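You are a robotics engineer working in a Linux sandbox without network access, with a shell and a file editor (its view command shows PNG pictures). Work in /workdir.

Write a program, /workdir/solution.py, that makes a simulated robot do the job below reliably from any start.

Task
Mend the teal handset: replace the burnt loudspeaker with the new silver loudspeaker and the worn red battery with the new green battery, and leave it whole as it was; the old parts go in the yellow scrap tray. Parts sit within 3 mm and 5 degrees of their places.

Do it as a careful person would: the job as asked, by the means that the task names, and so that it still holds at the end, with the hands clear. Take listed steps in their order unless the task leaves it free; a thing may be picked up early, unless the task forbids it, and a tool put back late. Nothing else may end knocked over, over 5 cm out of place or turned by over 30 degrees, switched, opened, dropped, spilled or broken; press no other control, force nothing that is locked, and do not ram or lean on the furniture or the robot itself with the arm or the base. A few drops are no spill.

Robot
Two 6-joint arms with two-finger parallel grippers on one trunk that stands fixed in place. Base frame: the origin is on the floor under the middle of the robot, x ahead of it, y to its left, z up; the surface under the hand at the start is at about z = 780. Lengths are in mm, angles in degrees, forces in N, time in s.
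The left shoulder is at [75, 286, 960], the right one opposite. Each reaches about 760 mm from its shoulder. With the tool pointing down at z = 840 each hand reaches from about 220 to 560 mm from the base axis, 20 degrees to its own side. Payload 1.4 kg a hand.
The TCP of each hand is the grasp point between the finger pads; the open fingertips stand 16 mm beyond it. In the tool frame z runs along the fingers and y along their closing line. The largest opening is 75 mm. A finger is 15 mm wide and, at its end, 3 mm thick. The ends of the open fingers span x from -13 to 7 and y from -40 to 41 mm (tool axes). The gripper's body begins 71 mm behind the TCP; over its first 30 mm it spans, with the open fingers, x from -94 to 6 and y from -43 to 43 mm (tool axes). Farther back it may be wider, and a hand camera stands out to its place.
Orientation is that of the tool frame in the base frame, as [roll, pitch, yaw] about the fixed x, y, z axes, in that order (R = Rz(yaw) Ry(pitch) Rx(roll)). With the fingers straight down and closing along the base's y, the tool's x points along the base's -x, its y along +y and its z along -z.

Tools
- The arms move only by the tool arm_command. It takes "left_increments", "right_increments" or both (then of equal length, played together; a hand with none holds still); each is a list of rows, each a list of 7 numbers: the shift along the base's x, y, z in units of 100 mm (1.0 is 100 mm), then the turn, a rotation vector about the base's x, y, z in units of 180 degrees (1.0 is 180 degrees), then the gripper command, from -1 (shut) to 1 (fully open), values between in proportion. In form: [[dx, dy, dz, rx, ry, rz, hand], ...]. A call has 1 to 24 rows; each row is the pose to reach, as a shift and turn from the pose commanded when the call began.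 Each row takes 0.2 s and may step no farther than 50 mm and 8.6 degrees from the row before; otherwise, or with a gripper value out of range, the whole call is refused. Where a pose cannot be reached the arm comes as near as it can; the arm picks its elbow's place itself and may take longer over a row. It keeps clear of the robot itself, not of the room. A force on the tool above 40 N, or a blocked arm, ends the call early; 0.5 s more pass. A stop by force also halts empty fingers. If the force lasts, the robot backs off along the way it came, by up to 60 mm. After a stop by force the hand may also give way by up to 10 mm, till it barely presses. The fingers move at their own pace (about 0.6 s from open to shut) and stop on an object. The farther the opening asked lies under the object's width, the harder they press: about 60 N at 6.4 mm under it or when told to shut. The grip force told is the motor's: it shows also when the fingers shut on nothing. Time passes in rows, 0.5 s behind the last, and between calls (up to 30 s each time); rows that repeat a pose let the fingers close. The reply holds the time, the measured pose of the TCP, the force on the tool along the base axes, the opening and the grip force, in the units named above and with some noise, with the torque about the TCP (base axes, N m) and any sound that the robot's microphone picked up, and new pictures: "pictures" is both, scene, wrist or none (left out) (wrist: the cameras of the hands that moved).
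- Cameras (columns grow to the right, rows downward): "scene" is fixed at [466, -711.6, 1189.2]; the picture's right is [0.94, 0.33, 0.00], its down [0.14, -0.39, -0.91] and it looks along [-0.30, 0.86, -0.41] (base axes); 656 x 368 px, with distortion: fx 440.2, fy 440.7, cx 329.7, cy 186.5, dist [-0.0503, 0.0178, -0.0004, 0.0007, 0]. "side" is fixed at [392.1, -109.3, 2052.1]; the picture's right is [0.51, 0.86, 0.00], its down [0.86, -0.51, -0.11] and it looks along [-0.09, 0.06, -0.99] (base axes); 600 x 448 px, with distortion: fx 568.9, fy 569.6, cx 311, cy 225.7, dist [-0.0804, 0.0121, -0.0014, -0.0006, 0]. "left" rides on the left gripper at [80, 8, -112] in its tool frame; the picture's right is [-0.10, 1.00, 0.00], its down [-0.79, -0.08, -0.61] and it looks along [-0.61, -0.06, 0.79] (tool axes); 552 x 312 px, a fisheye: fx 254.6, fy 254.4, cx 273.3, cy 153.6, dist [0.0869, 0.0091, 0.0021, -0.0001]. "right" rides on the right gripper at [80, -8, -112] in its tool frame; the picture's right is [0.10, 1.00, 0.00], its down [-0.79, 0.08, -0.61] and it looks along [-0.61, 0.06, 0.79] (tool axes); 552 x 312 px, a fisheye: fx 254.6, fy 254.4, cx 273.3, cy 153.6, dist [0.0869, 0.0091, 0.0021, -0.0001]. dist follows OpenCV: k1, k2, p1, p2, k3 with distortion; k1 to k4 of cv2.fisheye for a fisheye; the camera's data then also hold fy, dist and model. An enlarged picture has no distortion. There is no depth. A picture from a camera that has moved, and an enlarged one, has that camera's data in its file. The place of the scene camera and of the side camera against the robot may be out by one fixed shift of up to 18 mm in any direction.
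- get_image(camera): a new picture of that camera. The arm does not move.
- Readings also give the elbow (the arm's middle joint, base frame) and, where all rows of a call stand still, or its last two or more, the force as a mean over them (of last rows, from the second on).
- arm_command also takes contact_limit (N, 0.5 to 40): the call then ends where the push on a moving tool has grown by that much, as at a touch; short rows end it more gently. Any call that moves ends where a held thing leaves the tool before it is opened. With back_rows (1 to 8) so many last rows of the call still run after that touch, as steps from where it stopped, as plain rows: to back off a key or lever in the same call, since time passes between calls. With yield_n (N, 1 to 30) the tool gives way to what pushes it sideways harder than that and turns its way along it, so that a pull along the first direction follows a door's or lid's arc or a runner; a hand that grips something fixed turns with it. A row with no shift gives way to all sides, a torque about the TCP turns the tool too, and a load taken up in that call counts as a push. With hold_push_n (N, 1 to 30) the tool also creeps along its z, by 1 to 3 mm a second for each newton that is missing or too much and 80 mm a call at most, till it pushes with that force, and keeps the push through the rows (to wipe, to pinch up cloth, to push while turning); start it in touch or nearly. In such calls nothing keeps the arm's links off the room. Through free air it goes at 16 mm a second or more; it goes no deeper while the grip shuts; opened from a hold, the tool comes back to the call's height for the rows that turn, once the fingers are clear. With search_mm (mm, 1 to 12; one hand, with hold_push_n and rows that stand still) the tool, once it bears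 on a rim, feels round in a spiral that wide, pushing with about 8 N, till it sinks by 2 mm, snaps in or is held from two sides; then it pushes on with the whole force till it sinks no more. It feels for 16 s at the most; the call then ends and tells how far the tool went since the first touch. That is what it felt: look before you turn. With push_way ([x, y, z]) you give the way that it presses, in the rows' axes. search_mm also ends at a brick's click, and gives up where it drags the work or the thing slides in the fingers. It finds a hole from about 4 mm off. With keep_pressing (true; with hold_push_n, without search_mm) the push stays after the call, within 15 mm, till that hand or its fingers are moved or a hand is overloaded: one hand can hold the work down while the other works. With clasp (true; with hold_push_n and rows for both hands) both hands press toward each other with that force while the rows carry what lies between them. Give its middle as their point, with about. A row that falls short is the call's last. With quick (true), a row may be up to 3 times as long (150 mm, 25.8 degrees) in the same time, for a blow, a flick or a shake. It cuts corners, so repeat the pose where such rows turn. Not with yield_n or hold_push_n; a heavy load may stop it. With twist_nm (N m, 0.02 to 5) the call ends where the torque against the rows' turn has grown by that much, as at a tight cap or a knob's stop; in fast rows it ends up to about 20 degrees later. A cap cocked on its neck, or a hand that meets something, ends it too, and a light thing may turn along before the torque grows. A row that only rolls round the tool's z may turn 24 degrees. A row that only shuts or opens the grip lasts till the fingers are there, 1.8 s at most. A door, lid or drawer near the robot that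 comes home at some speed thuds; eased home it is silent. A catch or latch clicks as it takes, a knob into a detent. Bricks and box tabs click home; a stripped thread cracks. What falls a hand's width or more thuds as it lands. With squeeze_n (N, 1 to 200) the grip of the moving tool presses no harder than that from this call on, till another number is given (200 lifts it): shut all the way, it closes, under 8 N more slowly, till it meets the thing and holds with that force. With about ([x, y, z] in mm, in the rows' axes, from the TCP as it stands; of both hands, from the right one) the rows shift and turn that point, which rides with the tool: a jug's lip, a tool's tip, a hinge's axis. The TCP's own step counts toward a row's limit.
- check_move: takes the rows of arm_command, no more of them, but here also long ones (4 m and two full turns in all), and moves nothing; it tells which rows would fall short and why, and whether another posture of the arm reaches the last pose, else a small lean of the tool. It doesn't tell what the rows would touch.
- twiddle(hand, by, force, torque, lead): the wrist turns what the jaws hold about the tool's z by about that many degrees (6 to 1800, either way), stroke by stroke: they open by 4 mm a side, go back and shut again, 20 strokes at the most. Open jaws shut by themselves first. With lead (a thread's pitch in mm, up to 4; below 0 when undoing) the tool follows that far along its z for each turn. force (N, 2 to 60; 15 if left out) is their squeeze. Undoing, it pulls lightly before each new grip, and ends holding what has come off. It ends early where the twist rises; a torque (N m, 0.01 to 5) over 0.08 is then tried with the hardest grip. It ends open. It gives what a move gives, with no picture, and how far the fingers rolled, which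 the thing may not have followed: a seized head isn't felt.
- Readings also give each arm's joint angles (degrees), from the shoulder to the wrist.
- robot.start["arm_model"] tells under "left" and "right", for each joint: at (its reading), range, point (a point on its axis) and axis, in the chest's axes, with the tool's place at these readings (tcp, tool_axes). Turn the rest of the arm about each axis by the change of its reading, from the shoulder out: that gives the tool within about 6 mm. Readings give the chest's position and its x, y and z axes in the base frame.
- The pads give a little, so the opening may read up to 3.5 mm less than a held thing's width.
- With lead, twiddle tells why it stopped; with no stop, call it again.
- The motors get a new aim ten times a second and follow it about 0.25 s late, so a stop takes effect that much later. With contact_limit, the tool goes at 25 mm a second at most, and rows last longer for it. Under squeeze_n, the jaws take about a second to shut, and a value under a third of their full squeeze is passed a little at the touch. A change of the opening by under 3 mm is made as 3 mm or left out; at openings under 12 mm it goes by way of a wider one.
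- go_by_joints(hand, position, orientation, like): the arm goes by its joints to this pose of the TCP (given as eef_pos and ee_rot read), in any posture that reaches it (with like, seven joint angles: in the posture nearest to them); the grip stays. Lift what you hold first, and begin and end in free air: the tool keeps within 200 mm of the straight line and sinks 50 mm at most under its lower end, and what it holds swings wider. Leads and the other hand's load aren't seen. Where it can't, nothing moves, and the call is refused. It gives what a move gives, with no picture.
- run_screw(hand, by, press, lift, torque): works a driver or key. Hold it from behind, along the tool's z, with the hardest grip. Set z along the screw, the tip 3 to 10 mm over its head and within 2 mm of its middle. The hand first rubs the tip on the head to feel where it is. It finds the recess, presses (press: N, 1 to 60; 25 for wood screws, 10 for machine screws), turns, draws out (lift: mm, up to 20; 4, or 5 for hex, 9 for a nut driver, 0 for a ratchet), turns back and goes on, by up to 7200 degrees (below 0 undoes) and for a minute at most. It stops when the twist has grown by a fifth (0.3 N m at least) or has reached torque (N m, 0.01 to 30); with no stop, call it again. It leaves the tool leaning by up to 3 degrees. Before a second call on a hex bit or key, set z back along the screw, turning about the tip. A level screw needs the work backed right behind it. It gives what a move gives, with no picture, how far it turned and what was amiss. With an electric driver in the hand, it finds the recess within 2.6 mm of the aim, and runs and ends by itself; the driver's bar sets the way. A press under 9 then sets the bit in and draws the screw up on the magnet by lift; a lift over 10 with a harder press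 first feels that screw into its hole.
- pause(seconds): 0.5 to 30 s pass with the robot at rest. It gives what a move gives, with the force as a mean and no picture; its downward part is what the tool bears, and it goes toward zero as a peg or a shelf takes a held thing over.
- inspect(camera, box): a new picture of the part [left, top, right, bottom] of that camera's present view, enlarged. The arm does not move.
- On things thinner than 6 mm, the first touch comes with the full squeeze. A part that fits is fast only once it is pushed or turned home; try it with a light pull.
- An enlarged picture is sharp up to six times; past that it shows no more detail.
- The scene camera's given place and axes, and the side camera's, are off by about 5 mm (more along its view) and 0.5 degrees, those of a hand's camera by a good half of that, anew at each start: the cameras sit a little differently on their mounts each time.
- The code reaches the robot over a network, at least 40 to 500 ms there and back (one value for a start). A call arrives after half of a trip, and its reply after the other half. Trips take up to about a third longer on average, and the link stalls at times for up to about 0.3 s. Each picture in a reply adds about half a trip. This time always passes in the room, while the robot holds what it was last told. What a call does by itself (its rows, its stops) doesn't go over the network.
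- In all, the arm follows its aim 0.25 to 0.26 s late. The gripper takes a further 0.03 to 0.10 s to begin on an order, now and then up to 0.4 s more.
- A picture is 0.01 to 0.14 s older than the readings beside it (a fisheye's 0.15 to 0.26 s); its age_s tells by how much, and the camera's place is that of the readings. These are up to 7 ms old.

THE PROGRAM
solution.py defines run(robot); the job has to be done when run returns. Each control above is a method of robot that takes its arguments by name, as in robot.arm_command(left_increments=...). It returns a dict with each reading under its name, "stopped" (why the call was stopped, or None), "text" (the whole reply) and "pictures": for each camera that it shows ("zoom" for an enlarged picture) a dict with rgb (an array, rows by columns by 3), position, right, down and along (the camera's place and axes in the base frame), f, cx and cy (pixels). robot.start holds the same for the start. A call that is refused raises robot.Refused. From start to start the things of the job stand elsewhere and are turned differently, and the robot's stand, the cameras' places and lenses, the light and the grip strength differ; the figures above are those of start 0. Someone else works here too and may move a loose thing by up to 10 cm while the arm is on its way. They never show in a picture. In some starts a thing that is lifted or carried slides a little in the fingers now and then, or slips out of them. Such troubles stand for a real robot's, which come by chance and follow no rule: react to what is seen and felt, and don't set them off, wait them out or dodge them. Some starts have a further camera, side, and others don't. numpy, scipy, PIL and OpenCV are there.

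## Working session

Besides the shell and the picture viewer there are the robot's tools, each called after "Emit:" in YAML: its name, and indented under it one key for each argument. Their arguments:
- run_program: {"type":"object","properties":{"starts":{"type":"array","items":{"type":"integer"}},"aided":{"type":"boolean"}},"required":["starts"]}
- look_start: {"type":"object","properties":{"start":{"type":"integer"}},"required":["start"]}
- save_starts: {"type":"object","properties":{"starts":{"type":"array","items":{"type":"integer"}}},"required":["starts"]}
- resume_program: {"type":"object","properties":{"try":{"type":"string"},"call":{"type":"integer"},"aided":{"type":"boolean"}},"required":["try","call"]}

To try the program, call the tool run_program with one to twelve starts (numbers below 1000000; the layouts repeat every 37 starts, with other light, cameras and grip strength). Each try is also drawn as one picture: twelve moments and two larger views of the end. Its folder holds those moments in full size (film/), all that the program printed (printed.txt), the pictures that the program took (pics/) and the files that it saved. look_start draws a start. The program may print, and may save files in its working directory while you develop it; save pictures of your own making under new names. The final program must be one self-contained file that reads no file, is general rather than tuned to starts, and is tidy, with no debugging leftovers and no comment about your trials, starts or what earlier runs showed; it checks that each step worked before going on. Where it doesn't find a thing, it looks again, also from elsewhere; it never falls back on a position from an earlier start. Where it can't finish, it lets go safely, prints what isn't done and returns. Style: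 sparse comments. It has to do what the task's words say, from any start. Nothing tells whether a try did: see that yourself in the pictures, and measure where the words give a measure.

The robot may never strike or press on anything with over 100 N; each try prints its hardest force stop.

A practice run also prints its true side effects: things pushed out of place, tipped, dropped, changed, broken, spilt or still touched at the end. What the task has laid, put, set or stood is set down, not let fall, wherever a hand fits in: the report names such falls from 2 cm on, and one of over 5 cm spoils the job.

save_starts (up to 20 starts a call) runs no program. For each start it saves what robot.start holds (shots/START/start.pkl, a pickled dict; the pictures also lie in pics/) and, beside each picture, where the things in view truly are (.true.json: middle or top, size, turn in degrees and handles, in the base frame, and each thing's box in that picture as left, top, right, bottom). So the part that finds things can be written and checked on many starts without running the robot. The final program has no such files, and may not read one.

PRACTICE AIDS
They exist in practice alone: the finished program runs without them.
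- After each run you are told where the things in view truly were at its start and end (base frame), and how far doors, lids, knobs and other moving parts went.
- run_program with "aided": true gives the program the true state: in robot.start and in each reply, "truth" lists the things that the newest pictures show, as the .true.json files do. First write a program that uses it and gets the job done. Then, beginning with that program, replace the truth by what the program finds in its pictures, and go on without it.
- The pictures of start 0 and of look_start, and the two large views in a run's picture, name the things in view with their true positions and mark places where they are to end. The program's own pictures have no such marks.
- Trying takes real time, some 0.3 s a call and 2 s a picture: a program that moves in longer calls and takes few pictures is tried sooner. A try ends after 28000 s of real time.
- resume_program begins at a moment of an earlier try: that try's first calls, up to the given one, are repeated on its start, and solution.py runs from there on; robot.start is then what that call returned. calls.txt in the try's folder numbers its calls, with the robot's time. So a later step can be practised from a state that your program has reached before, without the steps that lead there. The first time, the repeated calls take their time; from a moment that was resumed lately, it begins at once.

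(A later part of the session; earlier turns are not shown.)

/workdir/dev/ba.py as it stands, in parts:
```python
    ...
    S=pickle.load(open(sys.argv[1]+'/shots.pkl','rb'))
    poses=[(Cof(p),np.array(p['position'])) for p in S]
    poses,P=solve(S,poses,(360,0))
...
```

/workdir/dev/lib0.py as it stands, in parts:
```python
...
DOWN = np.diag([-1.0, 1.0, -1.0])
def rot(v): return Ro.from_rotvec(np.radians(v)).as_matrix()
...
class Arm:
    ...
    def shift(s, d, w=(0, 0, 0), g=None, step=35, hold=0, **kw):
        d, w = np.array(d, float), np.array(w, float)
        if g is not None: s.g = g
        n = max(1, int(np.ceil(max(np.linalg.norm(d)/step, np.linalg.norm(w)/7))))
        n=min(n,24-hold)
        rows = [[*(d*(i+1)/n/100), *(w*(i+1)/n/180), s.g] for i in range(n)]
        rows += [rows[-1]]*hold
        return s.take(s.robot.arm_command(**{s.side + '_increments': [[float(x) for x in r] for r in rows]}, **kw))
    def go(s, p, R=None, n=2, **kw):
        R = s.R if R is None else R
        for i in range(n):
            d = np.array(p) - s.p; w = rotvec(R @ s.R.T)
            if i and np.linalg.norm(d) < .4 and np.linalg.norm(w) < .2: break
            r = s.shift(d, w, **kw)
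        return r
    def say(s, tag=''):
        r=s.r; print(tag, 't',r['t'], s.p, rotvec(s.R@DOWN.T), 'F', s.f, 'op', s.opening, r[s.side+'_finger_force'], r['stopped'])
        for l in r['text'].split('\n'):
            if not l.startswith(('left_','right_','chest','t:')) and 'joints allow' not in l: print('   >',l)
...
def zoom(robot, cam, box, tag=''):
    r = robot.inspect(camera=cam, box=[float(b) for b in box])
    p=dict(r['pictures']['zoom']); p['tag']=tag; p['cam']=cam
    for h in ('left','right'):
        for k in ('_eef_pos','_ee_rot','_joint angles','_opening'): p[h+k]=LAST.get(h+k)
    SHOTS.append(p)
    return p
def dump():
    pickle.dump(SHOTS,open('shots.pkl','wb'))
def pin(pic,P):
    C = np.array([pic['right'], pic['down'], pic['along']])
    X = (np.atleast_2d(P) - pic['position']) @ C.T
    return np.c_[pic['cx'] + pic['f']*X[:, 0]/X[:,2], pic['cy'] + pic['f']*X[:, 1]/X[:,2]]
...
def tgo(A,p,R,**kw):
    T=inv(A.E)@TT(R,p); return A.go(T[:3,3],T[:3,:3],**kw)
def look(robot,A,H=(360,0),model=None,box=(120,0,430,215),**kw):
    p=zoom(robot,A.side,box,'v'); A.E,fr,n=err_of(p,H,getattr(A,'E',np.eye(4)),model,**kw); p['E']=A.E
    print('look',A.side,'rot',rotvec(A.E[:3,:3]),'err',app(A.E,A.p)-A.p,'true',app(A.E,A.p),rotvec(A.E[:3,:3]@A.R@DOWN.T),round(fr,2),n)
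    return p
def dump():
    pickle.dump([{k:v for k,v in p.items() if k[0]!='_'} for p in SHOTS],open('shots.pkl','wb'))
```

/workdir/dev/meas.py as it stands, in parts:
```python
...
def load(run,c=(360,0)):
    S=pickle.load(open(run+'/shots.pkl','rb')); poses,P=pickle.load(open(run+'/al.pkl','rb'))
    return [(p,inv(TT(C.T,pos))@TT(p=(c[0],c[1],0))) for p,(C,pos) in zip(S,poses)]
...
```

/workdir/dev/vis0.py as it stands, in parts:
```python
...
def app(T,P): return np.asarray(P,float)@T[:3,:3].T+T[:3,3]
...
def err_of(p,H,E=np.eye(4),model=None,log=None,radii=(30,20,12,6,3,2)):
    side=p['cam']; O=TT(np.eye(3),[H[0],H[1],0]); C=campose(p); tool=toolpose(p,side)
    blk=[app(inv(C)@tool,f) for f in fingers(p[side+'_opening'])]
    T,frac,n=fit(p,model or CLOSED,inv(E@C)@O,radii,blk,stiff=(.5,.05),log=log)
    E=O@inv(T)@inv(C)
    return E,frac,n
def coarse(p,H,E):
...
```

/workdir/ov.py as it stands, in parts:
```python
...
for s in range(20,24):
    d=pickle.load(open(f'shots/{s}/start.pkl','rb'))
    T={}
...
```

View /workdir/pics/m1.png

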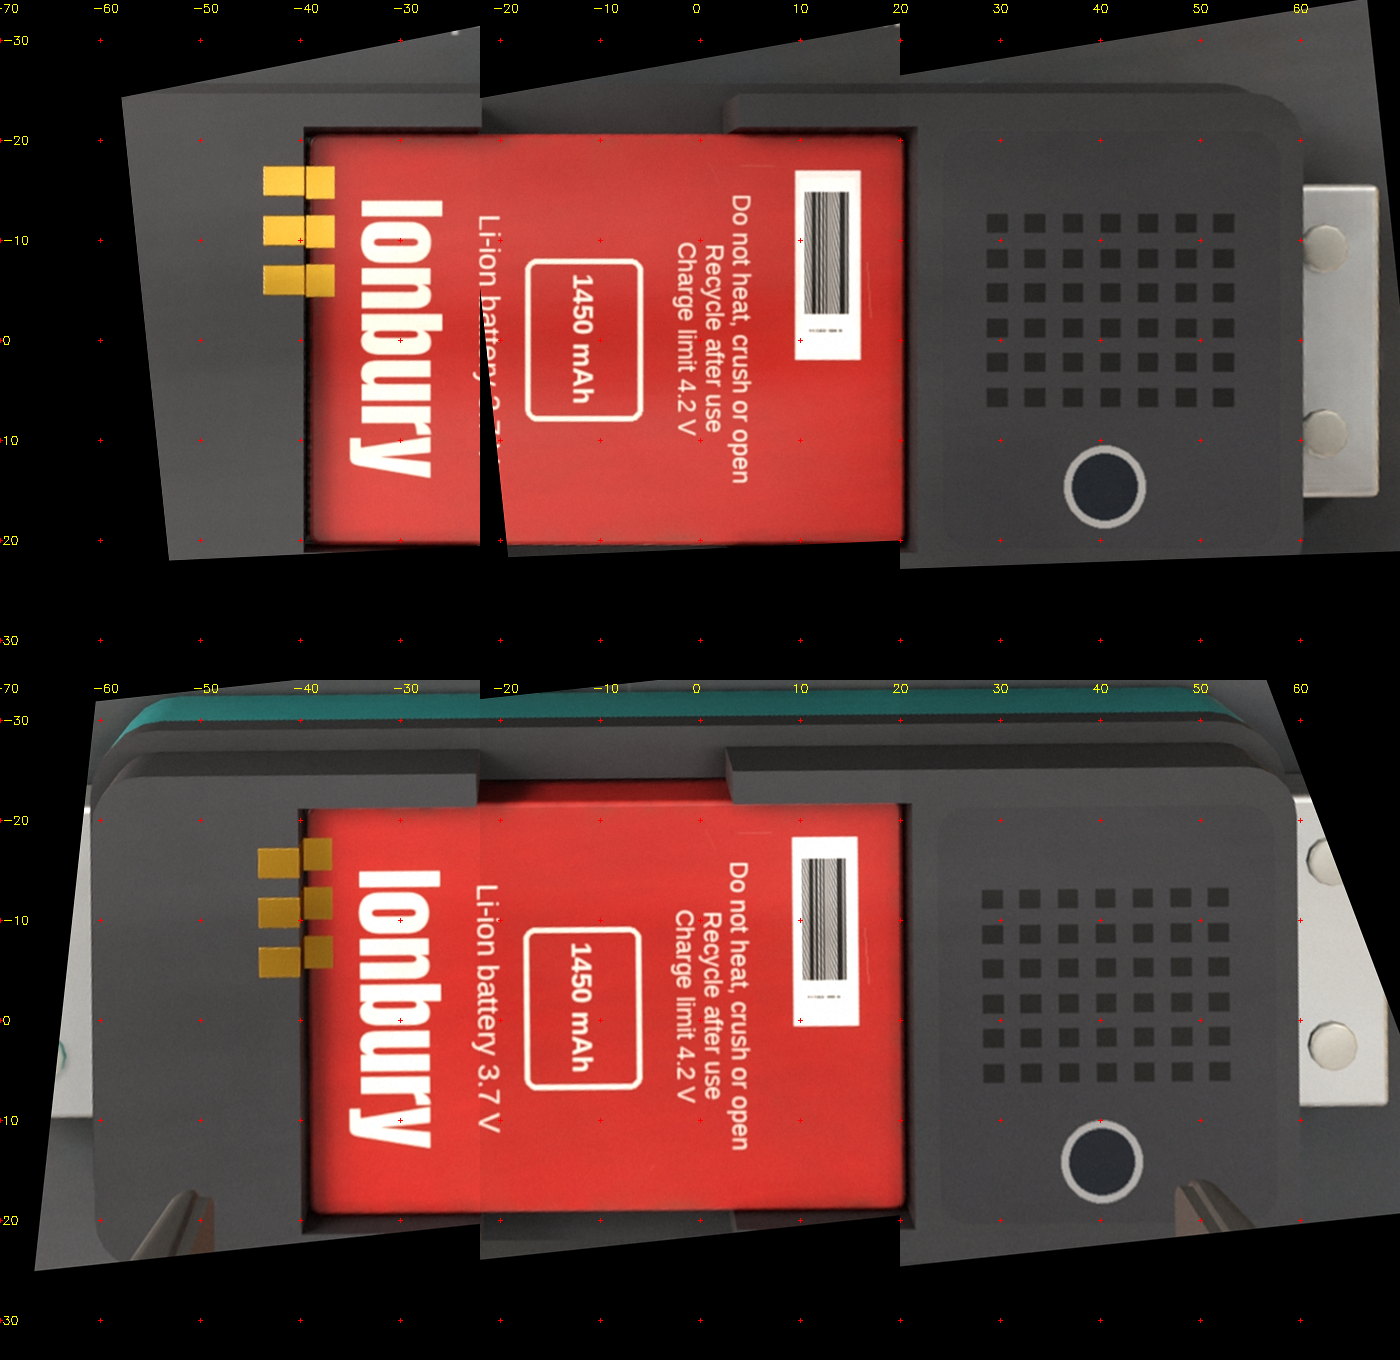

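```bash
cd /workdir && for r in 013 014 015 017; do echo == $r; cut -c1-150 runs/${r}_start0/printed.txt | tail -44 | grep -v '^look'; done | head -130; python3 - <<'EOF'
import json,glob
for s in range(24):
    T={}
    for f in glob.glob(f'shots/{s}/pics/*.true.json'):
        for t in json.load(open(f))['things']:
            if 'centre' in t: T[t['name']]=t
    g=lambda n:(T[n]['centre'][:2],T[n]['yaw']) if n in T else None
    print(s,g('teal handset'),g('green battery'),g('silver loudspeaker'),g('yellow scrap tray'),len(glob.glob(f'shots/{s}/pics/*.true.json')))
EOF
```

```text
== 013
pre t 24.9 [304.3 -16.6 835. ] [-29.12 -40.89 104.3 ] F [-0.9 -2.6  1.1] op 0.0 43.4 None
press t 29.0 [326.2  -5.7 797.5] [-35.93 -45.87  99.04] F [-23.6  -5.7  27.9] op 0.0 42.3 None
shut t 32.0 [362.7  13.6 827.2] [  0.06   2.9  -89.25] F [-0.6  1.1  0.1] op 53.8 59.6 None
up t 33.2 [362.6  13.1 827.8] [  0.06   3.06 -89.25] F [-3.1  4.4 -4.2] op 53.8 59.9 None
      [326.5, -5.6, 797.6] [-20.3, -4.4, 25.3] [-0.13, -0.31, -0.01]
up t 34.4 [362.3  13.2 828.6] [  0.06   3.06 -89.25] F [-0.7  2.5 -7.5] op 53.8 60.0 None
      [326.5, -5.6, 797.6] [-21.5, -4.1, 25.4] [-0.05, -0.3, -0.05]
up t 35.7 [363.3  12.8 833.3] [  0.14   2.82 -89.26] F [ 0.9 -0.4 -1.3] op 53.8 59.7 None
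   > heard: pop
      [327.3, -5.7, 797.0] [-22.7, -6.2, 27.6] [-0.03, -0.04, -0.02]
up t 37.0 [363.4  12.5 837.7] [  0.14   2.67 -89.26] F [-0.3 -0.4 -0.3] op 53.9 60.3 None
      [327.3, -5.7, 797.0] [-21.1, -5.2, 25.8] [0.01, -0.02, -0.01]
up t 38.2 [364.3  11.6 841.9] [  0.14   2.51 -89.27] F [-1.3  0.9  0. ] op 53.9 59.9 None
      [327.3, -5.7, 797.0] [-21.1, -4.9, 26.0] [0.0, 0.0, 0.01]
up t 39.4 [363.7  11.6 844.1] [  0.14   2.67 -89.26] F [-0.8  1.1 -1.1] op 53.8 59.9 None
      [327.3, -5.7, 797.0] [-21.1, -5.0, 25.9] [0.0, -0.05, 0.01]
up t 40.6 [363.3  12.  847. ] [  0.14   2.67 -89.36] F [ 1.8 -1.8 -1. ] op 53.8 59.6 None
      [327.3, -5.7, 797.0] [-21.1, -3.5, 26.0] [-0.03, -0.06, -0.01]
up t 41.9 [363.4  12.7 850.2] [  0.14   2.67 -89.26] F [ 1.1 -1.1 -0.7] op 53.8 60.0 None
      [327.3, -5.7, 797.0] [-21.0, -4.6, 25.9] [0.01, -0.02, -0.04]
up t 43.1 [363.1  11.9 853.4] [  0.14   2.67 -89.36] F [ 0.2  0.6 -1.3] op 53.8 60.1 None
      [327.3, -5.7, 797.0] [-21.2, -4.3, 25.3] [-0.01, -0.01, -0.03]
up t 44.3 [363.6  12.3 855.9] [  0.14   2.82 -89.26] F [ 0.8  1.  -1. ] op 53.8 60.3 None
      [327.3, -5.7, 797.0] [-21.9, -4.0, 26.1] [-0.02, -0.03, 0.02]
up t 45.6 [363.2  12.5 858.3] [  0.14   2.67 -89.26] F [-1.1 -0.4 -0.7] op 53.1 55.6 None
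      [327.4, -5.7, 797.0] [-21.0, -4.6, 25.6] [0.01, 0.01, -0.01]
up t 46.8 [363.4  12.5 861.2] [  0.14   2.82 -89.26] F [ 1.  -0.2 -0.5] op 53.1 55.6 None
      [327.4, -5.7, 797.0] [-20.1, -3.5, 26.0] [0.01, -0.02, 0.0]
== 014
shut t 22.9 [361.3  12.6 826.8] [ -0.25   3.06 -89.45] F [-0.8  0.7  0.8] op 53.9 60.1 None
up t 24.1 [361.1  12.6 827.1] [ -0.17   2.98 -89.45] F [ 2.9 -1.8 -0.9] op 53.9 60.2 None
up t 25.1 [360.9  12.4 827.7] [ -0.17   3.14 -89.55] F [-3.2  5.2 -6.6] op 53.9 60.0 None
up t 26.1 [360.8  12.4 827.9] [ -0.17   3.14 -89.55] F [-3.1  6.3 -7.8] op 53.9 59.9 None
up t 27.2 [361.2  12.6 828.1] [ -0.25   3.21 -89.44] F [ -2.9   4.1 -10.5] op 53.9 60.2 None
up t 28.2 [361.4  12.1 828.5] [ -0.41   3.21 -89.44] F [ -3.6   5.3 -11.3] op 53.9 59.4 None
up t 29.2 [361.1  12.  828.9] [ -0.41   3.21 -89.44] F [ -1.2   2.4 -11.9] op 53.9 59.7 None
up t 30.2 [361.4  11.8 829.1] [ -0.48   3.14 -89.45] F [ -3.    3.9 -14.8] op 53.9 58.9 None
up t 31.2 [361.9   9.4 830. ] [ -0.87   2.74 -89.46] F [ -1.4   2.5 -14.3] op 53.9 60.1 None
up t 32.2 [362.2   8.3 830.9] [ -0.95   2.51 -89.47] F [  0.6   0.9 -15.4] op 53.9 60.3 None
up t 33.3 [363.1   7.6 831.7] [ -0.95   2.35 -89.47] F [ -1.9   1.4 -16.1] op 53.9 60.2 None
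up t 34.3 [362.6   8.5 831.5] [ -0.95   2.51 -89.47] F [ -2.9   3.9 -16.5] op 53.9 59.4 None
up t 35.5 [362.5   7.9 833.3] [ -0.95   2.51 -89.47] F [  1.7  -0.7 -16.3] op 53.9 60.0 None
up t 36.5 [362.7   8.1 834.2] [ -0.95   2.51 -89.47] F [  0.1  -0.3 -17. ] op 53.9 59.7 None
up t 37.5 [362.7   7.6 836.3] [ -0.95   2.51 -89.47] F [ -0.2  -0.1 -17. ] op 53.9 59.8 None
up t 38.5 [362.7   7.5 837.3] [ -0.95   2.51 -89.47] F [  0.1  -0.8 -16.5] op 53.9 59.8 None
up t 39.5 [362.8   7.5 838.2] [ -0.95   2.51 -89.47] F [  0.4  -0.1 -16.6] op 53.9 59.8 None
== 015
shut t 24.3 [361.4  12.8 828.8] [ -0.17   2.82 -89.26] F [ 2.3 -1.9  1. ] op 52.1 33.0 None
up t 25.7 [361.3  12.8 829.2] [ -0.17   2.82 -89.26] F [-0.8  2.  -4.2] op 52.1 32.8 None
     [0.09, 0.03, 0.02]
up t 26.7 [361.3  12.8 829.6] [ -0.25   2.9  -89.25] F [-2.6  3.8 -6.2] op 52.1 32.6 None
     [0.02, 0.09, -0.01]
up t 28.6 [363.1  12.4 834.5] [ -0.02   2.51 -89.27] F [ 0.9 -0.2 -0.5] op 13.4 0.1 stopped in row 2 (left hand): the held thing left the tool; the co
   > stopped in row 2 (left hand): the held thing left the tool; the commanded pose is now the measured one
     [0.03, 0.01, 0.02]
up t 29.7 [363.5  11.9 835.2] [ -0.01   2.35 -89.27] F [-0.2  0.2  0. ] op 0.0 1.5 None
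     [0.0, 0.01, 0.0]
up t 30.7 [363.3  12.7 835.6] [ -0.02   2.51 -89.17] F [ 0.6 -1.4  0.3] op 0.0 0.9 None
     [-0.01, -0.01, 0.01]
up t 31.7 [362.9  12.4 836.7] [ -0.02   2.51 -89.27] F [ 0.9 -1.2 -0.9] op 0.0 1.5 None
     [0.02, -0.02, -0.02]
up t 32.7 [363.2  12.6 838.4] [ -0.02   2.51 -89.17] F [ 0.9 -1.2  0.2] op 0.0 1.0 None
     [-0.03, -0.02, 0.04]
up t 33.7 [362.9  12.7 840.7] [  0.06   2.59 -89.16] F [-3.   2.8 -0.8] op 0.0 1.0 None
     [-0.02, -0.04, -0.02]
up t 34.8 [363.2  11.8 842.4] [ -0.02   2.51 -89.27] F [-0.1 -0.1 -0.6] op 0.0 1.0 None
     [-0.01, 0.01, 0.02]
up t 35.8 [363.3  12.2 843.2] [ -0.02   2.51 -89.27] F [ 1.5 -1.3 -1.3] op 0.0 1.1 None
     [-0.06, -0.02, 0.02]
up t 36.8 [363.5  12.8 845.4] [  0.06   2.59 -89.16] F [-1.1  0.2 -0.5] op 0.0 1.6 None
     [0.0, -0.01, 0.01]
up t 37.8 [362.9  12.3 846.4] [ -0.02   2.51 -89.27] F [ 0.4 -1.1 -0.8] op 0.0 0.9 None
     [-0.01, 0.01, 0.01]
== 017
up t 33.2 [362.6  13.6 827. ] [  0.06   2.9  -89.25] F [-1.   1.5  0.2] op 53.8 59.9 None
     [-0.03, -0.05, 0.0] [-22.1, -4.1, 26.3]
up t 34.4 [362.9  13.8 827.3] [  0.14   2.98 -89.15] F [-3.3  3.8 -3.6] op 53.8 60.0 None
     [-0.05, -0.15, 0.03] [-22.0, -5.4, 25.6]
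up t 35.7 [362.7  13.7 827.5] [  0.14   2.98 -89.25] F [-1.4  2.1 -3.7] op 53.8 59.8 None
     [-0.07, -0.16, 0.03] [-21.9, -3.6, 27.1]
up t 37.0 [362.6  13.3 828. ] [  0.06   3.06 -89.25] F [-2.8  2.9 -5.8] op 53.8 59.5 None
     [-0.01, -0.16, -0.03] [-21.4, -4.4, 26.3]
up t 38.2 [362.6  13.3 828.3] [  0.06   3.06 -89.25] F [-2.7  3.1 -7.1] op 53.8 59.3 None
     [0.09, -0.16, 0.0] [-20.5, -4.2, 24.4]
up t 39.4 [363.2  13.2 828.1] [  0.06   2.9  -89.15] F [-1.6  4.2 -8.6] op 53.8 60.0 None
     [0.12, -0.01, 0.05] [-22.5, -5.3, 27.5]
up t 40.6 [363.5  13.1 828.4] [  0.14   2.82 -89.16] F [ -1.3   5.8 -11.3] op 53.8 60.2 None
     [0.18, -0.01, 0.04] [-19.8, -3.8, 27.0]
up t 41.9 [363.8  13.  829. ] [  0.21   2.9  -89.15] F [ -1.7   4.1 -11. ] op 53.8 59.5 None
     [0.1, -0.12, 0.07] [-18.1, -4.3, 25.5]
up t 43.1 [363.8  13.  829. ] [  0.21   2.9  -89.15] F [ -1.    4.4 -11.6] op 53.8 59.4 None
     [0.09, -0.07, 0.08] [-18.5, -4.1, 24.3]
up t 44.3 [364.3  12.2 835.6] [  0.22   2.59 -89.16] F [ 0.5  0.3 -1.4] op 53.1 56.2 None
   > heard: pop
     [0.01, -0.05, 0.02] [-20.7, -4.8, 25.9]
0 ([360.0, 0.0], -90.0) ([389.0, -238.0], -60.0) ([360.0, -188.0], -60.0) ([355.0, 190.0], -90.0) 4
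1 ([510.0, 100.0], -90.0) ([557.0, -141.0], -102.0) ([569.0, -84.0], -102.0) ([505.0, 290.0], -90.0) 4
2 ([460.0, 0.0], -90.0) ([527.0, -239.0], -70.0) ([507.0, -185.0], -70.0) ([455.0, 190.0], -90.0) 4
3 ([410.0, -50.0], -90.0) ([441.0, -290.0], -80.0) ([430.0, -233.0], -80.0) ([405.0, 140.0], -90.0) 4
4 ([360.0, -50.0], -90.0) ([290.0, -279.0], -82.0) ([282.0, -222.0], -82.0) ([355.0, 140.0], -90.0) 4
5 ([410.0, 0.0], -90.0) ([322.0, -241.0], -117.0) ([348.0, -190.0], -117.0) ([405.0, 190.0], -90.0) 4
6 ([410.0, 0.0], -90.0) ([414.0, -242.0], -73.0) ([398.0, -186.0], -73.0) ([405.0, 190.0], -90.0) 4
7 ([410.0, 50.0], -90.0) ([396.0, -195.0], -104.0) ([410.0, -139.0], -104.0) ([405.0, 240.0], -90.0) 4
8 ([510.0, 50.0], -90.0) ([481.0, -160.0], -76.0) ([467.0, -104.0], -76.0) ([505.0, 240.0], -90.0) 4
9 ([360.0, 100.0], -90.0) ([293.0, -141.0], -65.0) ([268.0, -89.0], -65.0) ([355.0, 290.0], -90.0) 4
10 ([360.0, 0.0], -90.0) ([300.0, -229.0], -105.0) ([314.0, -173.0], -105.0) ([355.0, 190.0], -90.0) 4
11 ([460.0, 50.0], -90.0) ([496.0, -181.0], -82.0) ([489.0, -123.0], -82.0) ([455.0, 240.0], -90.0) 4
12 ([460.0, 100.0], -90.0) ([466.0, -112.0], -65.0) ([442.0, -59.0], -65.0) ([455.0, 290.0], -90.0) 4
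13 ([460.0, -50.0], -90.0) ([545.0, -288.0], -84.0) ([538.0, -230.0], -84.0) ([455.0, 140.0], -90.0) 4
14 ([360.0, 100.0], -90.0) ([416.0, -117.0], -103.0) ([429.0, -60.0], -103.0) ([355.0, 290.0], -90.0) 4
15 ([460.0, -50.0], -90.0) ([542.0, -294.0], -86.0) ([537.0, -236.0], -86.0) ([455.0, 140.0], -90.0) 4
16 ([410.0, -50.0], -90.0) ([477.0, -269.0], -67.0) ([455.0, -215.0], -67.0) ([405.0, 140.0], -90.0) 4
17 ([360.0, -50.0], -90.0) ([279.0, -268.0], -113.0) ([302.0, -215.0], -113.0) ([355.0, 140.0], -90.0) 4
18 ([410.0, 100.0], -90.0) ([333.0, -133.0], -118.0) ([360.0, -82.0], -118.0) ([405.0, 290.0], -90.0) 4
19 ([410.0, 50.0], -90.0) ([373.0, -177.0], -59.0) ([343.0, -127.0], -59.0) ([405.0, 240.0], -90.0) 4
20 ([460.0, 0.0], -90.0) ([391.0, -212.0], -69.0) ([370.0, -158.0], -69.0) ([455.0, 190.0], -90.0) 4
21 ([460.0, 0.0], -90.0) ([547.0, -232.0], -62.0) ([520.0, -181.0], -62.0) ([455.0, 190.0], -90.0) 4
22 ([410.0, -100.0], -90.0) ([482.0, -334.0], -69.0) ([461.0, -280.0], -69.0) ([405.0, 90.0], -90.0) 4
23 ([460.0, 100.0], -90.0) ([412.0, -115.0], -87.0) ([409.0, -57.0], -87.0) ([455.0, 290.0], -90.0) 4
```

```bash
cd /workdir && python3 - <<'EOF'
import pickle,numpy as np,cv2,json
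ims=[]
for s in (0,1,4,9,13,17,22,8):
    d=pickle.load(open(f'shots/{s}/start.pkl','rb')); p=d['pictures'].get('side')
    if p is None: print(s,'no side'); continue
    X,Y=np.meshgrid(np.arange(150,760,1.6),np.arange(520,-480,-1.6),indexing='ij'); X=X[::-1]
    P=np.stack([X,Y,0*X+780],-1).reshape(-1,3); C=np.array([p['right'],p['down'],p['along']])
    K=np.array([[p['f'],0,p['cx']],[0,p['fy'],p['cy']],[0,0,1]])
    u=cv2.projectPoints((P-p['position'])@C.T,np.zeros(3),np.zeros(3),K,np.array(p['dist'],float))[0].reshape(*X.shape,2).astype(np.float32)
    im=cv2.remap(p['rgb'],u[...,0],u[...,1],cv2.INTER_CUBIC)[...,::-1].copy()
    for x in range(200,760,100):
        for y in range(-400,520,100): cv2.drawMarker(im,(int((520-y)/1.6),int((760-x)/1.6)),(0,0,255),0,5,1)
    cv2.putText(im,str(s),(5,20),0,.7,(0,255,255),2); ims.append(im)
ims=ims[:6]
cv2.imwrite('pics/m1.png',np.vstack([np.hstack(ims[i:i+2]) for i in range(0,len(ims)-1,2)]))
EOF
```

```text
(no output)
```

View /workdir/pics/m1.png

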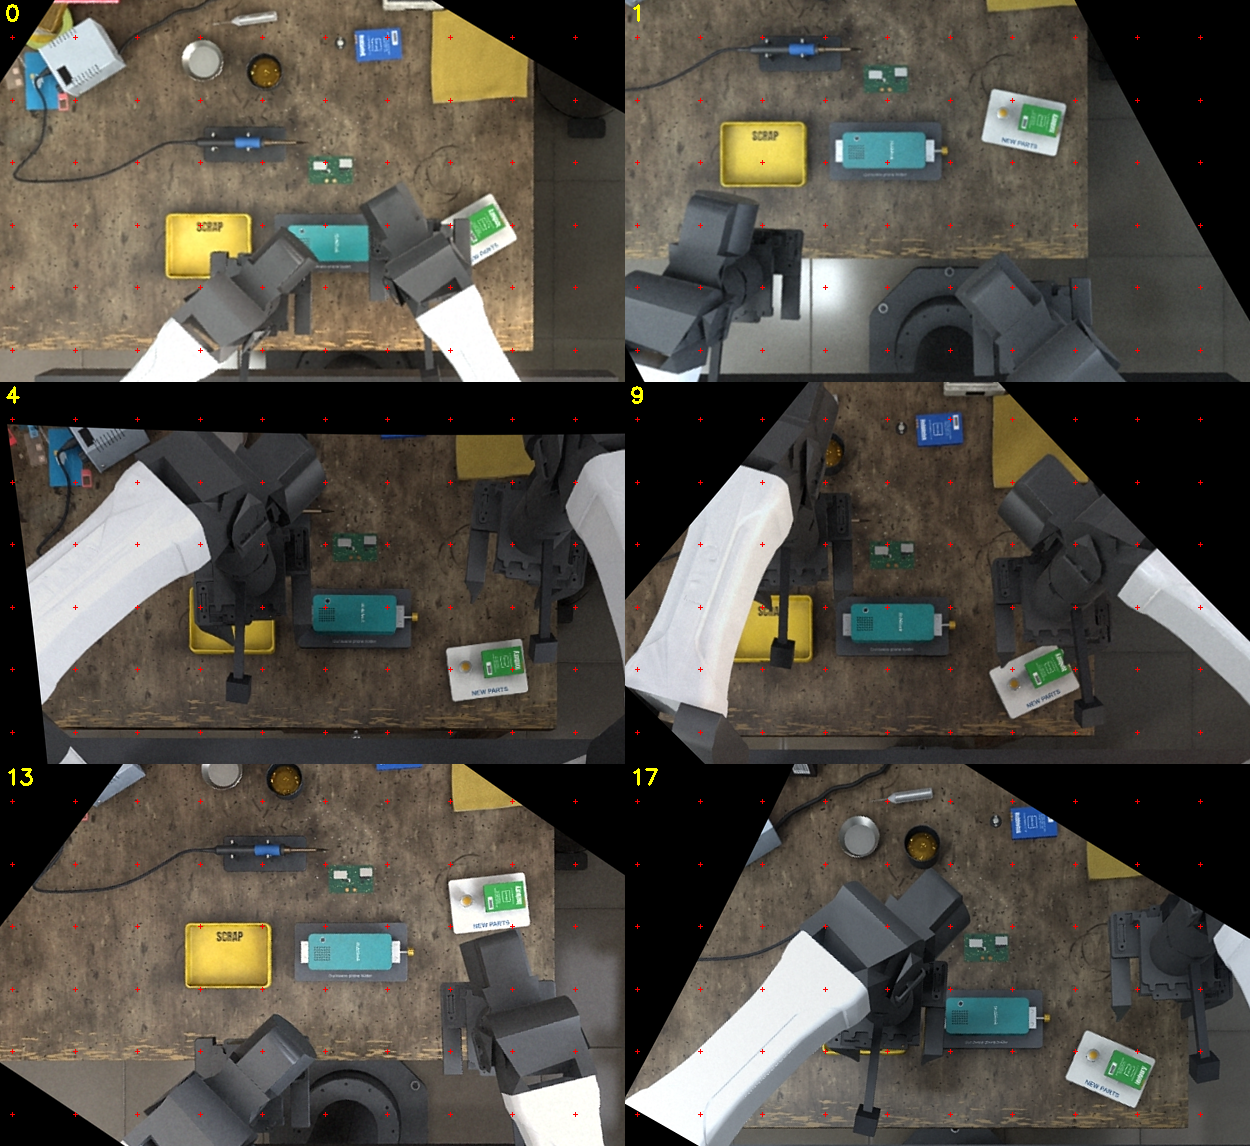

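```bash
cd /workdir && cat > dev/e8.py <<'EOF'
def truth(robot,name):
    return [t for t in robot.start['truth'] if t['name']==name and 'centre' in t][0]
def run(robot):
    H=truth(robot,'teal handset')['centre'][:2]
    L,A=Arm(robot,'left'),Arm(robot,'right')
    for a,b,s in ((A,L,1),(L,A,-1)):
        b.go([260,300*s,990],DOWN,n=1)
        R=rot([0,0,90*s])@DOWN
        a.go([H[0],H[1]-20*s,900],R,n=1,g=1); a.say()
        p=zoom(robot,a.side,(120,0,430,215),'v'); a.E=coarse(p,H,np.eye(4)); a.E,fr,n=err_of(p,H,a.E); print('first',fr,n)
        tgo(a,[H[0],H[1]-15*s,845],R,n=1); look(robot,a,H)
        for w in (44,24,0):
            a.shift([0,0,0],g=w/37.5-1,hold=2); a.say()
            zoom(robot,a.side,(222,100,326,204),'f')
        look(robot,a,H)
        a.shift([0,0,-26],step=1.2,contact_limit=4); a.say('touch')
        look(robot,a,H); zoom(robot,a.side,(222,100,326,204),'t')
        szoom2(robot,app(a.E,a.p)-[0,0,16],40)
        a.shift([0,0,70])
    dump()
def szoom2(robot,P,w):
    u,v=pin(robot.start['pictures']['scene'],P)[0]
    return zoom(robot,'scene',[u-w,v-w*.56,u+w,v+w*.56],'s')
EOF
cat dev/vis0.py dev/lib0.py dev/e8.py > solution.py
```

```text
(no output)
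```

Emit:
run_program:
  starts: [0,4,6]
  aided: true

```text
start 0: the program ran to its end; ended at 32 s after 34 calls; force stops 0; side effects: none; picture: runs/019_start0/film.png
truly, at the start (base frame, mm): silver loudspeaker middle [360.0, -188.0, 797.0], turned -60.0 degrees; green battery middle [389.0, -238.0, 797.0], turned -60.0 degrees; teal handset middle [360.0, 0.0, 797.0], turned -90.0 degrees; inner frame middle [360.0, 0.0, 805.0], turned -90.0 degrees; teal cover middle [360.0, 0.0, 809.0], turned -90.0 degrees; yellow scrap tray top [355.0, 190.0, 784.0], turned -90.0 degrees; steel phone holder middle [360.0, 0.0, 789.0], turned -90.0 degrees; spares block middle [373.0, -222.0, 787.0], turned -60.0 degrees; yellow scrap tray middle [355.0, 190.0, 790.0], turned -90.0 degrees; speaker board middle [475.0, 0.0, 781.0], turned -90.0 degrees; soldering iron middle [515.0, 126.0, 811.0], turned 0.0 degrees; iron rest middle [515.0, 135.0, 800.0], turned -90.0 degrees; brass wool middle [625.0, 100.0, 794.0]; brass wool pot middle [625.0, 100.0, 795.0], turned -90.0 degrees; yellow cloth middle [661.0, -234.0, 783.0], its own corners [[580.0, -162.0, 787.0], [590.0, -309.0, 783.0], [737.0, -304.0, 784.0], [724.0, -161.0, 783.0]], 100% lying open; spare battery middle [672.0, -75.0, 782.0], turned 94.0 degrees
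truly, at the end (base frame, mm): silver loudspeaker middle [360.0, -188.0, 797.0], turned -60.0 degrees; green battery middle [389.0, -238.0, 797.0], turned -60.0 degrees; teal handset middle [360.0, 0.0, 797.0], turned -90.0 degrees; inner frame middle [360.0, 0.0, 805.0], turned -90.0 degrees; teal cover middle [360.0, 0.0, 809.0], turned -90.0 degrees; yellow scrap tray top [355.0, 190.0, 784.0], turned -90.0 degrees; steel phone holder middle [360.0, 0.0, 789.0], turned -90.0 degrees; speaker board middle [475.0, 0.0, 781.0], turned -90.0 degrees; yellow scrap tray middle [355.0, 190.0, 790.0], turned -90.0 degrees; soldering iron middle [515.0, 126.0, 811.0], turned 0.0 degrees; iron rest middle [515.0, 135.0, 800.0], turned -90.0 degrees; spares block middle [373.0, -222.0, 787.0], turned -60.0 degrees; brass wool middle [625.0, 100.0, 794.0]; brass wool pot middle [625.0, 100.0, 795.0], turned -90.0 degrees; new speaker middle [675.0, -15.0, 782.0], turned -90.0 degrees; spare battery middle [672.0, -75.0, 782.0], turned 94.0 degrees
truly, parts that move: station heat knob turns from -120 (shut) to 120 (open) degrees: -120 at the start, -120 to -120 on the way, -120 at the end
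 t 5.2 [360.4 -19.9 900.8] [-0.08  0.39 89.7 ] F [-2.7 -3.8 -0.6] op 75.0 0.0 None
first 1.0 340
look right rot [ 1.41 -1.48  0.03] err [-0.92  4.8  -2.11] true [358.58 -15.7  845.59] [ 0.18 -0.77 89.82] 1.0 261
 t 8.2 [358.6 -20.9 846.9] [ 0.23  1.65 90.08] F [-0.7  0.1  1.2] op 44.0 0.1 None
 t 9.8 [359.7 -20.4 847.4] [ 0.16  1.57 90.09] F [-1.1 -1.8  0.6] op 24.0 0.0 None
 t 11.4 [359.7 -20.5 847.1] [ 0.23  1.49 90.09] F [-0.3 -0.2  0.8] op 0.0 46.4 None
look right rot [ 1.39 -1.35  0.34] err [-0.73  4.7  -2.69] true [358.97 -15.8  844.41] [ 0.26 -0.65 90.43] 1.0 223
touch t 13.0 [358.5 -21.  844.9] [ 0.23  1.65 90.08] F [ 0.  -0.5 -1.1] op 0.0 45.4 stopped in row 3 (right hand): the force on the tool changed by as much as was asked; the commanded pose now lies on the row's line, as far along as the tool got
   > stopped in row 3 (right hand): the force on the tool changed by as much as was asked; the commanded pose now lies on the row's line, as far along as the tool got
look right rot [ 1.24 -1.33  0.31] err [-0.28  4.36 -2.94] true [358.22 -16.64 841.96] [ 0.16 -0.37 90.4 ] 1.0 218
 t 21.1 [360.5  19.  900. ] [  0.08  -0.24 -89.9 ] F [-3.   3.8 -0.6] op 75.0 0.1 None
first 0.9940476190476191 334
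look left rot [-1.88 -1.73 -0.74] err [ -4.27 -14.4   -4.35] true [357.23  16.   845.05] [ -0.04   0.07 -90.31] 1.0 249
 t 23.9 [360.8  30.6 848.8] [  0.07   3.06 -89.55] F [-1.8  1.4 -0.4] op 44.0 0.1 None
 t 25.5 [360.8  30.7 848.7] [  0.07   3.06 -89.55] F [-1.   1.2  0.7] op 24.0 0.0 None
 t 27.2 [360.6  30.5 848.8] [  0.07   3.06 -89.55] F [-0.1 -0.4  0.1] op 0.0 45.7 None
look left rot [-1.83 -1.68 -0.72] err [ -3.92 -13.94  -4.82] true [356.68  16.56 843.98] [ -0.03   0.31 -90.29] 1.0 219
touch t 29.9 [361.   30.5 842.2] [  0.07   3.06 -89.45] F [ 0.4 -0.4 -0.1] op 0.0 46.2 stopped in row 8 (left hand): the force on the tool changed by as much as was asked; the commanded pose now lies on the row's line, as far along as the tool got
   > stopped in row 8 (left hand): the force on the tool changed by as much as was asked; the commanded pose now lies on the row's line, as far along as the tool got
look left rot [-1.84 -1.7  -0.7 ] err [ -4.05 -13.86  -5.02] true [356.95  16.64 837.18] [ -0.04   0.29 -90.17] 1.0 213

start 4: the program ran to its end; ended at 37 s after 34 calls; force stops 0; side effects: none; picture: runs/019_start4/film.png
truly, at the start (base frame, mm): silver loudspeaker middle [282.0, -222.0, 797.0], turned -82.0 degrees; green battery middle [290.0, -279.0, 797.0], turned -82.0 degrees; teal handset middle [360.0, -50.0, 797.0], turned -90.0 degrees; inner frame middle [360.0, -50.0, 805.0], turned -90.0 degrees; teal cover middle [360.0, -50.0, 809.0], turned -90.0 degrees; yellow scrap tray top [355.0, 140.0, 784.0], turned -90.0 degrees; spares block middle [281.0, -258.0, 787.0], turned -82.0 degrees; yellow scrap tray middle [355.0, 140.0, 790.0], turned -90.0 degrees; steel phone holder middle [360.0, -50.0, 789.0], turned -90.0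 degrees; soldering iron middle [515.0, 76.0, 811.0], turned 0.0 degrees; speaker board middle [475.0, -50.0, 781.0], turned -90.0 degrees; iron rest middle [515.0, 85.0, 800.0], turned -90.0 degrees; brass wool middle [625.0, 50.0, 794.0]; yellow cloth middle [661.0, -284.0, 783.0], its own corners [[580.0, -212.0, 787.0], [590.0, -359.0, 783.0], [737.0, -354.0, 784.0], [724.0, -211.0, 783.0]], 100% lying open; brass wool pot middle [625.0, 50.0, 795.0], turned -90.0 degrees; iron cord middle [502.0, 348.0, 786.0]
truly, at the end (base frame, mm): silver loudspeaker middle [282.0, -222.0, 797.0], turned -82.0 degrees; green battery middle [290.0, -279.0, 797.0], turned -82.0 degrees; teal handset middle [360.0, -50.0, 797.0], turned -90.0 degrees; inner frame middle [360.0, -50.0, 805.0], turned -90.0 degrees; teal cover middle [360.0, -50.0, 809.0], turned -90.0 degrees; yellow scrap tray top [355.0, 140.0, 784.0], turned -90.0 degrees; steel phone holder middle [360.0, -50.0, 789.0], turned -90.0 degrees; speaker board middle [475.0, -50.0, 781.0], turned -90.0 degrees; spares block middle [281.0, -258.0, 787.0], turned -82.0 degrees; yellow scrap tray middle [355.0, 140.0, 790.0], turned -90.0 degrees; soldering iron middle [515.0, 76.0, 811.0], turned 0.0 degrees; iron rest middle [515.0, 85.0, 800.0], turned -90.0 degrees; brass wool middle [625.0, 50.0, 794.0]; brass wool pot middle [625.0, 50.0, 795.0], turned -90.0 degrees; new speaker middle [675.0, -65.0, 782.0], turned -90.0 degrees; spare battery middle [672.0, -125.0, 782.0], turned 94.0 degrees
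truly, parts that move: station heat knob turns from -120 (shut) to 120 (open) degrees: -120 at the start, -120 to -120 on the way, -120 at the end; station power switch turns from -10 (shut) to 10 (open) degrees: -10 at the start, -10 to -10 on the way, -10 at the end
 t 5.5 [359.7 -70.2 900.6] [ 0.24  0.39 90.  ] F [-2.7 -2.3 -1.6] op 75.0 0.0 None
first 1.0 338
look right rot [ 2.56 -2.78 -5.13] err [-1.49  1.93  1.08] true [358.21 -68.67 845.58] [-0.25 -0.97 89.53] 0.98 253
 t 9.0 [359.6 -70.9 843.3] [ 0.01  3.5  94.73] F [-0.5  0.  -0.9] op 44.0 0.0 None
 t 11.0 [359.5 -70.9 843.2] [ 0.    3.5  95.03] F [0.3 0.4 0.3] op 24.0 0.1 None
 t 12.9 [359.5 -70.9 843.2] [-0.08  3.58 95.03] F [-0.2 -0.1  0.4] op 0.0 41.6 None
look right rot [ 2.36 -2.58 -5.  ] err [-1.44  2.66  0.8 ] true [358.06 -68.24 844.  ] [-0.27 -0.34 90.05] 1.0 215
touch t 14.9 [359.7 -70.4 842.5] [ 0.    3.5  95.03] F [ 0.2 -1.5  0.2] op 0.0 41.1 stopped in row 3 (right hand): the force on the tool changed by as much as was asked; the commanded pose now lies on the row's line, as far along as the tool got
   > stopped in row 3 (right hand): the force on the tool changed by as much as was asked; the commanded pose now lies on the row's line, as far along as the tool got
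look right rot [ 2.32 -2.61 -5.03] err [-1.32  2.33  0.66] true [358.38 -68.07 843.16] [-0.25 -0.4  90.03] 1.0 215
 t 24.4 [359.2 -30.6 900.3] [ -0.16  -0.16 -89.9 ] F [-4.   4.5 -1.1] op 75.0 0.1 None
first 1.0 332
look left rot [ 1.18 -0.95  2.53] err [-0.79  7.89 -4.05] true [360.91 -32.21 844.55] [  0.34   0.29 -89.78] 1.0 246
 t 28.2 [361.4 -40.1 848.5] [ -1.18   0.26 -92.6 ] F [-0.4  0.8 -0.5] op 44.0 0.2 None
 t 30.2 [361.1 -41.  848.9] [ -1.18   0.11 -92.6 ] F [-1.4  2.2 -0.2] op 24.0 0.1 None
 t 32.1 [361.4 -40.8 848.4] [ -1.26   0.03 -92.5 ] F [0.1 0.1 0.9] op 0.0 41.5 None
look left rot [ 1.17 -0.88  2.5 ] err [-1.    7.45 -3.77] true [360.4  -33.35 844.63] [  0.35   0.26 -90.01] 1.0 219
touch t 34.4 [361.7 -40.7 847.2] [ -1.18   0.1  -92.5 ] F [ 1.4 -0.5  0.5] op 0.0 42.0 stopped in row 4 (left hand): the force on the tool changed by as much as was asked; the commanded pose now lies on the row's line, as far along as the tool got
   > stopped in row 4 (left hand): the force on the tool changed by as much as was asked; the commanded pose now lies on the row's line, as far along as the tool got
look left rot [ 1.13 -0.85  2.49] err [-0.81  7.4  -4.19] true [360.89 -33.3  843.01] [  0.37   0.33 -90.01] 1.0 217

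start 6: the program ran to its end; ended at 42 s after 34 calls; force stops 0; side effects: none; picture: runs/019_start6/film.png
truly, at the start (base frame, mm): silver loudspeaker middle [398.0, -186.0, 797.0], turned -73.0 degrees; green battery middle [414.0, -242.0, 797.0], turned -73.0 degrees; teal handset middle [410.0, 0.0, 797.0], turned -90.0 degrees; inner frame middle [410.0, 0.0, 805.0], turned -90.0 degrees; teal cover middle [410.0, 0.0, 809.0], turned -90.0 degrees; yellow scrap tray top [405.0, 190.0, 784.0], turned -90.0 degrees; spares block middle [402.0, -222.0, 787.0], turned -73.0 degrees; steel phone holder middle [410.0, 0.0, 789.0], turned -90.0 degrees; yellow scrap tray middle [405.0, 190.0, 790.0], turned -90.0 degrees; speaker board middle [525.0, 0.0, 781.0], turned -90.0 degrees; soldering iron middle [565.0, 126.0, 811.0], turned 0.0 degrees; iron rest middle [565.0, 135.0, 800.0], turned -90.0 degrees
truly, at the end (base frame, mm): silver loudspeaker middle [398.0, -186.0, 797.0], turned -73.0 degrees; green battery middle [414.0, -242.0, 797.0], turned -73.0 degrees; teal handset middle [410.0, 0.0, 797.0], turned -90.0 degrees; inner frame middle [410.0, 0.0, 805.0], turned -90.0 degrees; teal cover middle [410.0, 0.0, 809.0], turned -90.0 degrees; yellow scrap tray top [405.0, 190.0, 784.0], turned -90.0 degrees; steel phone holder middle [410.0, 0.0, 789.0], turned -90.0 degrees; speaker board middle [525.0, 0.0, 781.0], turned -90.0 degrees; yellow scrap tray middle [405.0, 190.0, 790.0], turned -90.0 degrees; soldering iron middle [565.0, 126.0, 811.0], turned 0.0 degrees; iron rest middle [565.0, 135.0, 800.0], turned -90.0 degrees; spares block middle [402.0, -222.0, 787.0], turned -73.0 degrees; brass wool middle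 [675.0, 100.0, 794.0]; brass wool pot middle [675.0, 100.0, 795.0], turned -90.0 degrees; new speaker middle [725.0, -15.0, 782.0], turned -90.0 degrees; spare battery middle [722.0, -75.0, 782.0], turned 94.0 degrees
truly, parts that move: station heat knob turns from -120 (shut) to 120 (open) degrees: -120 at the start, -120 to -120 on the way, -120 at the end
 t 5.6 [409.6 -20.3 900.5] [ 0.23 -0.24 89.7 ] F [3.  3.7 0.4] op 75.1 0.1 None
first 1.0 339
look right rot [-0.23 -0.37  3.06] err [ 1.13 -0.63  1.88] true [410.23 -15.83 845.88] [-0.24 -0.35 90.76] 1.0 263
 t 9.7 [409.  -15.5 844. ] [ 0.23 -0.24 87.4 ] F [ 0.  -0.5  0.5] op 44.0 0.1 None
 t 11.9 [408.9 -15.7 843.7] [ 0.23 -0.24 87.4 ] F [-0.3 -0.2  0.9] op 24.1 0.0 None
 t 14.3 [408.7 -15.1 843.5] [ 0.23 -0.24 87.5 ] F [-1.5 -0.6 -0.3] op 0.0 45.0 None
look right rot [-0.45 -0.23  3.1 ] err [ 1.14 -0.45  1.93] true [409.84 -15.55 845.43] [-0.31 -0.07 90.6 ] 1.0 223
touch t 17.2 [408.6 -14.9 841.1] [ 0.23 -0.24 87.5 ] F [-1.4 -1.  -0.2] op 0.0 45.0 stopped in row 4 (right hand): the force on the tool changed by as much as was asked; the commanded pose now lies on the row's line, as far along as the tool got
   > stopped in row 4 (right hand): the force on the tool changed by as much as was asked; the commanded pose now lies on the row's line, as far along as the tool got
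look right rot [-0.51 -0.29  3.12] err [ 0.92 -0.45  1.65] true [409.52 -15.35 842.75] [-0.4  -0.08 90.62] 1.0 220
 t 27.2 [408.   17.4 900.5] [ -0.24   0.39 -89.7 ] F [ 2.6 -3.1  0.8] op 75.1 0.1 None
first 1.0 326
look left rot [-3.58  1.43  3.88] err [-7.67  6.13  0.73] true [411.13  22.23 845.33] [  0.13  -0.16 -89.86] 1.0 246
 t 31.3 [418.6  16.1 843.4] [  4.02   1.62 -93.7 ] F [ 0.  -0.5  0.1] op 44.0 0.2 None
 t 33.5 [418.5  16.4 843. ] [  4.01   1.62 -93.61] F [ 0.5 -0.5  0.1] op 24.1 0.1 None
 t 35.8 [419.1  15.8 843.1] [  4.01   1.62 -93.61] F [-2.2  1.9  1.1] op 0.0 45.3 None
look left rot [-3.62  1.38  3.8 ] err [-7.96  5.57  0.94] true [411.14  21.37 844.04] [  0.05  -0.15 -89.84] 1.0 209
touch t 38.4 [419.7  16.6 840.8] [  4.02   1.78 -93.6 ] F [ 1.5 -1.3 -0.6] op 0.0 45.1 stopped in row 3 (left hand): the force on the tool changed by as much as was asked; the commanded pose now lies on the row's line, as far along as the tool got
   > stopped in row 3 (left hand): the force on the tool changed by as much as was asked; the commanded pose now lies on the row's line, as far along as the tool got
look left rot [-3.64  1.38  3.67] err [-8.72  4.72  0.47] true [410.98  21.32 841.27] [  0.05  -0.01 -89.97] 1.0 205
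```

```bash
cd /workdir && python3 - <<'EOF'
import pickle,numpy as np,cv2
rows=[]
for s,k in ((0,0),(4,1),(6,0)):
    S=[p for p in pickle.load(open(f'runs/019_start{s}/shots.pkl','rb')) if p['tag']=='f']
    print([(round(p['f']),round(p['cx']),round(p['cy'])) for p in S])
    rows.append(np.hstack([p['rgb'][100:500,:,::-1] for p in S[3*k:3*k+3]]))
cv2.imwrite('pics/m1.png',np.vstack(rows))
EOF
```

```text
[(1322, 272, 284), (1322, 272, 284), (1322, 272, 284), (1322, 272, 284), (1322, 272, 284), (1322, 272, 284)]
[(1322, 272, 284), (1322, 272, 284), (1322, 272, 284), (1322, 272, 284), (1322, 272, 284), (1322, 272, 284)]
[(1322, 272, 284), (1322, 272, 284), (1322, 272, 284), (1322, 272, 284), (1322, 272, 284), (1322, 272, 284)]
```

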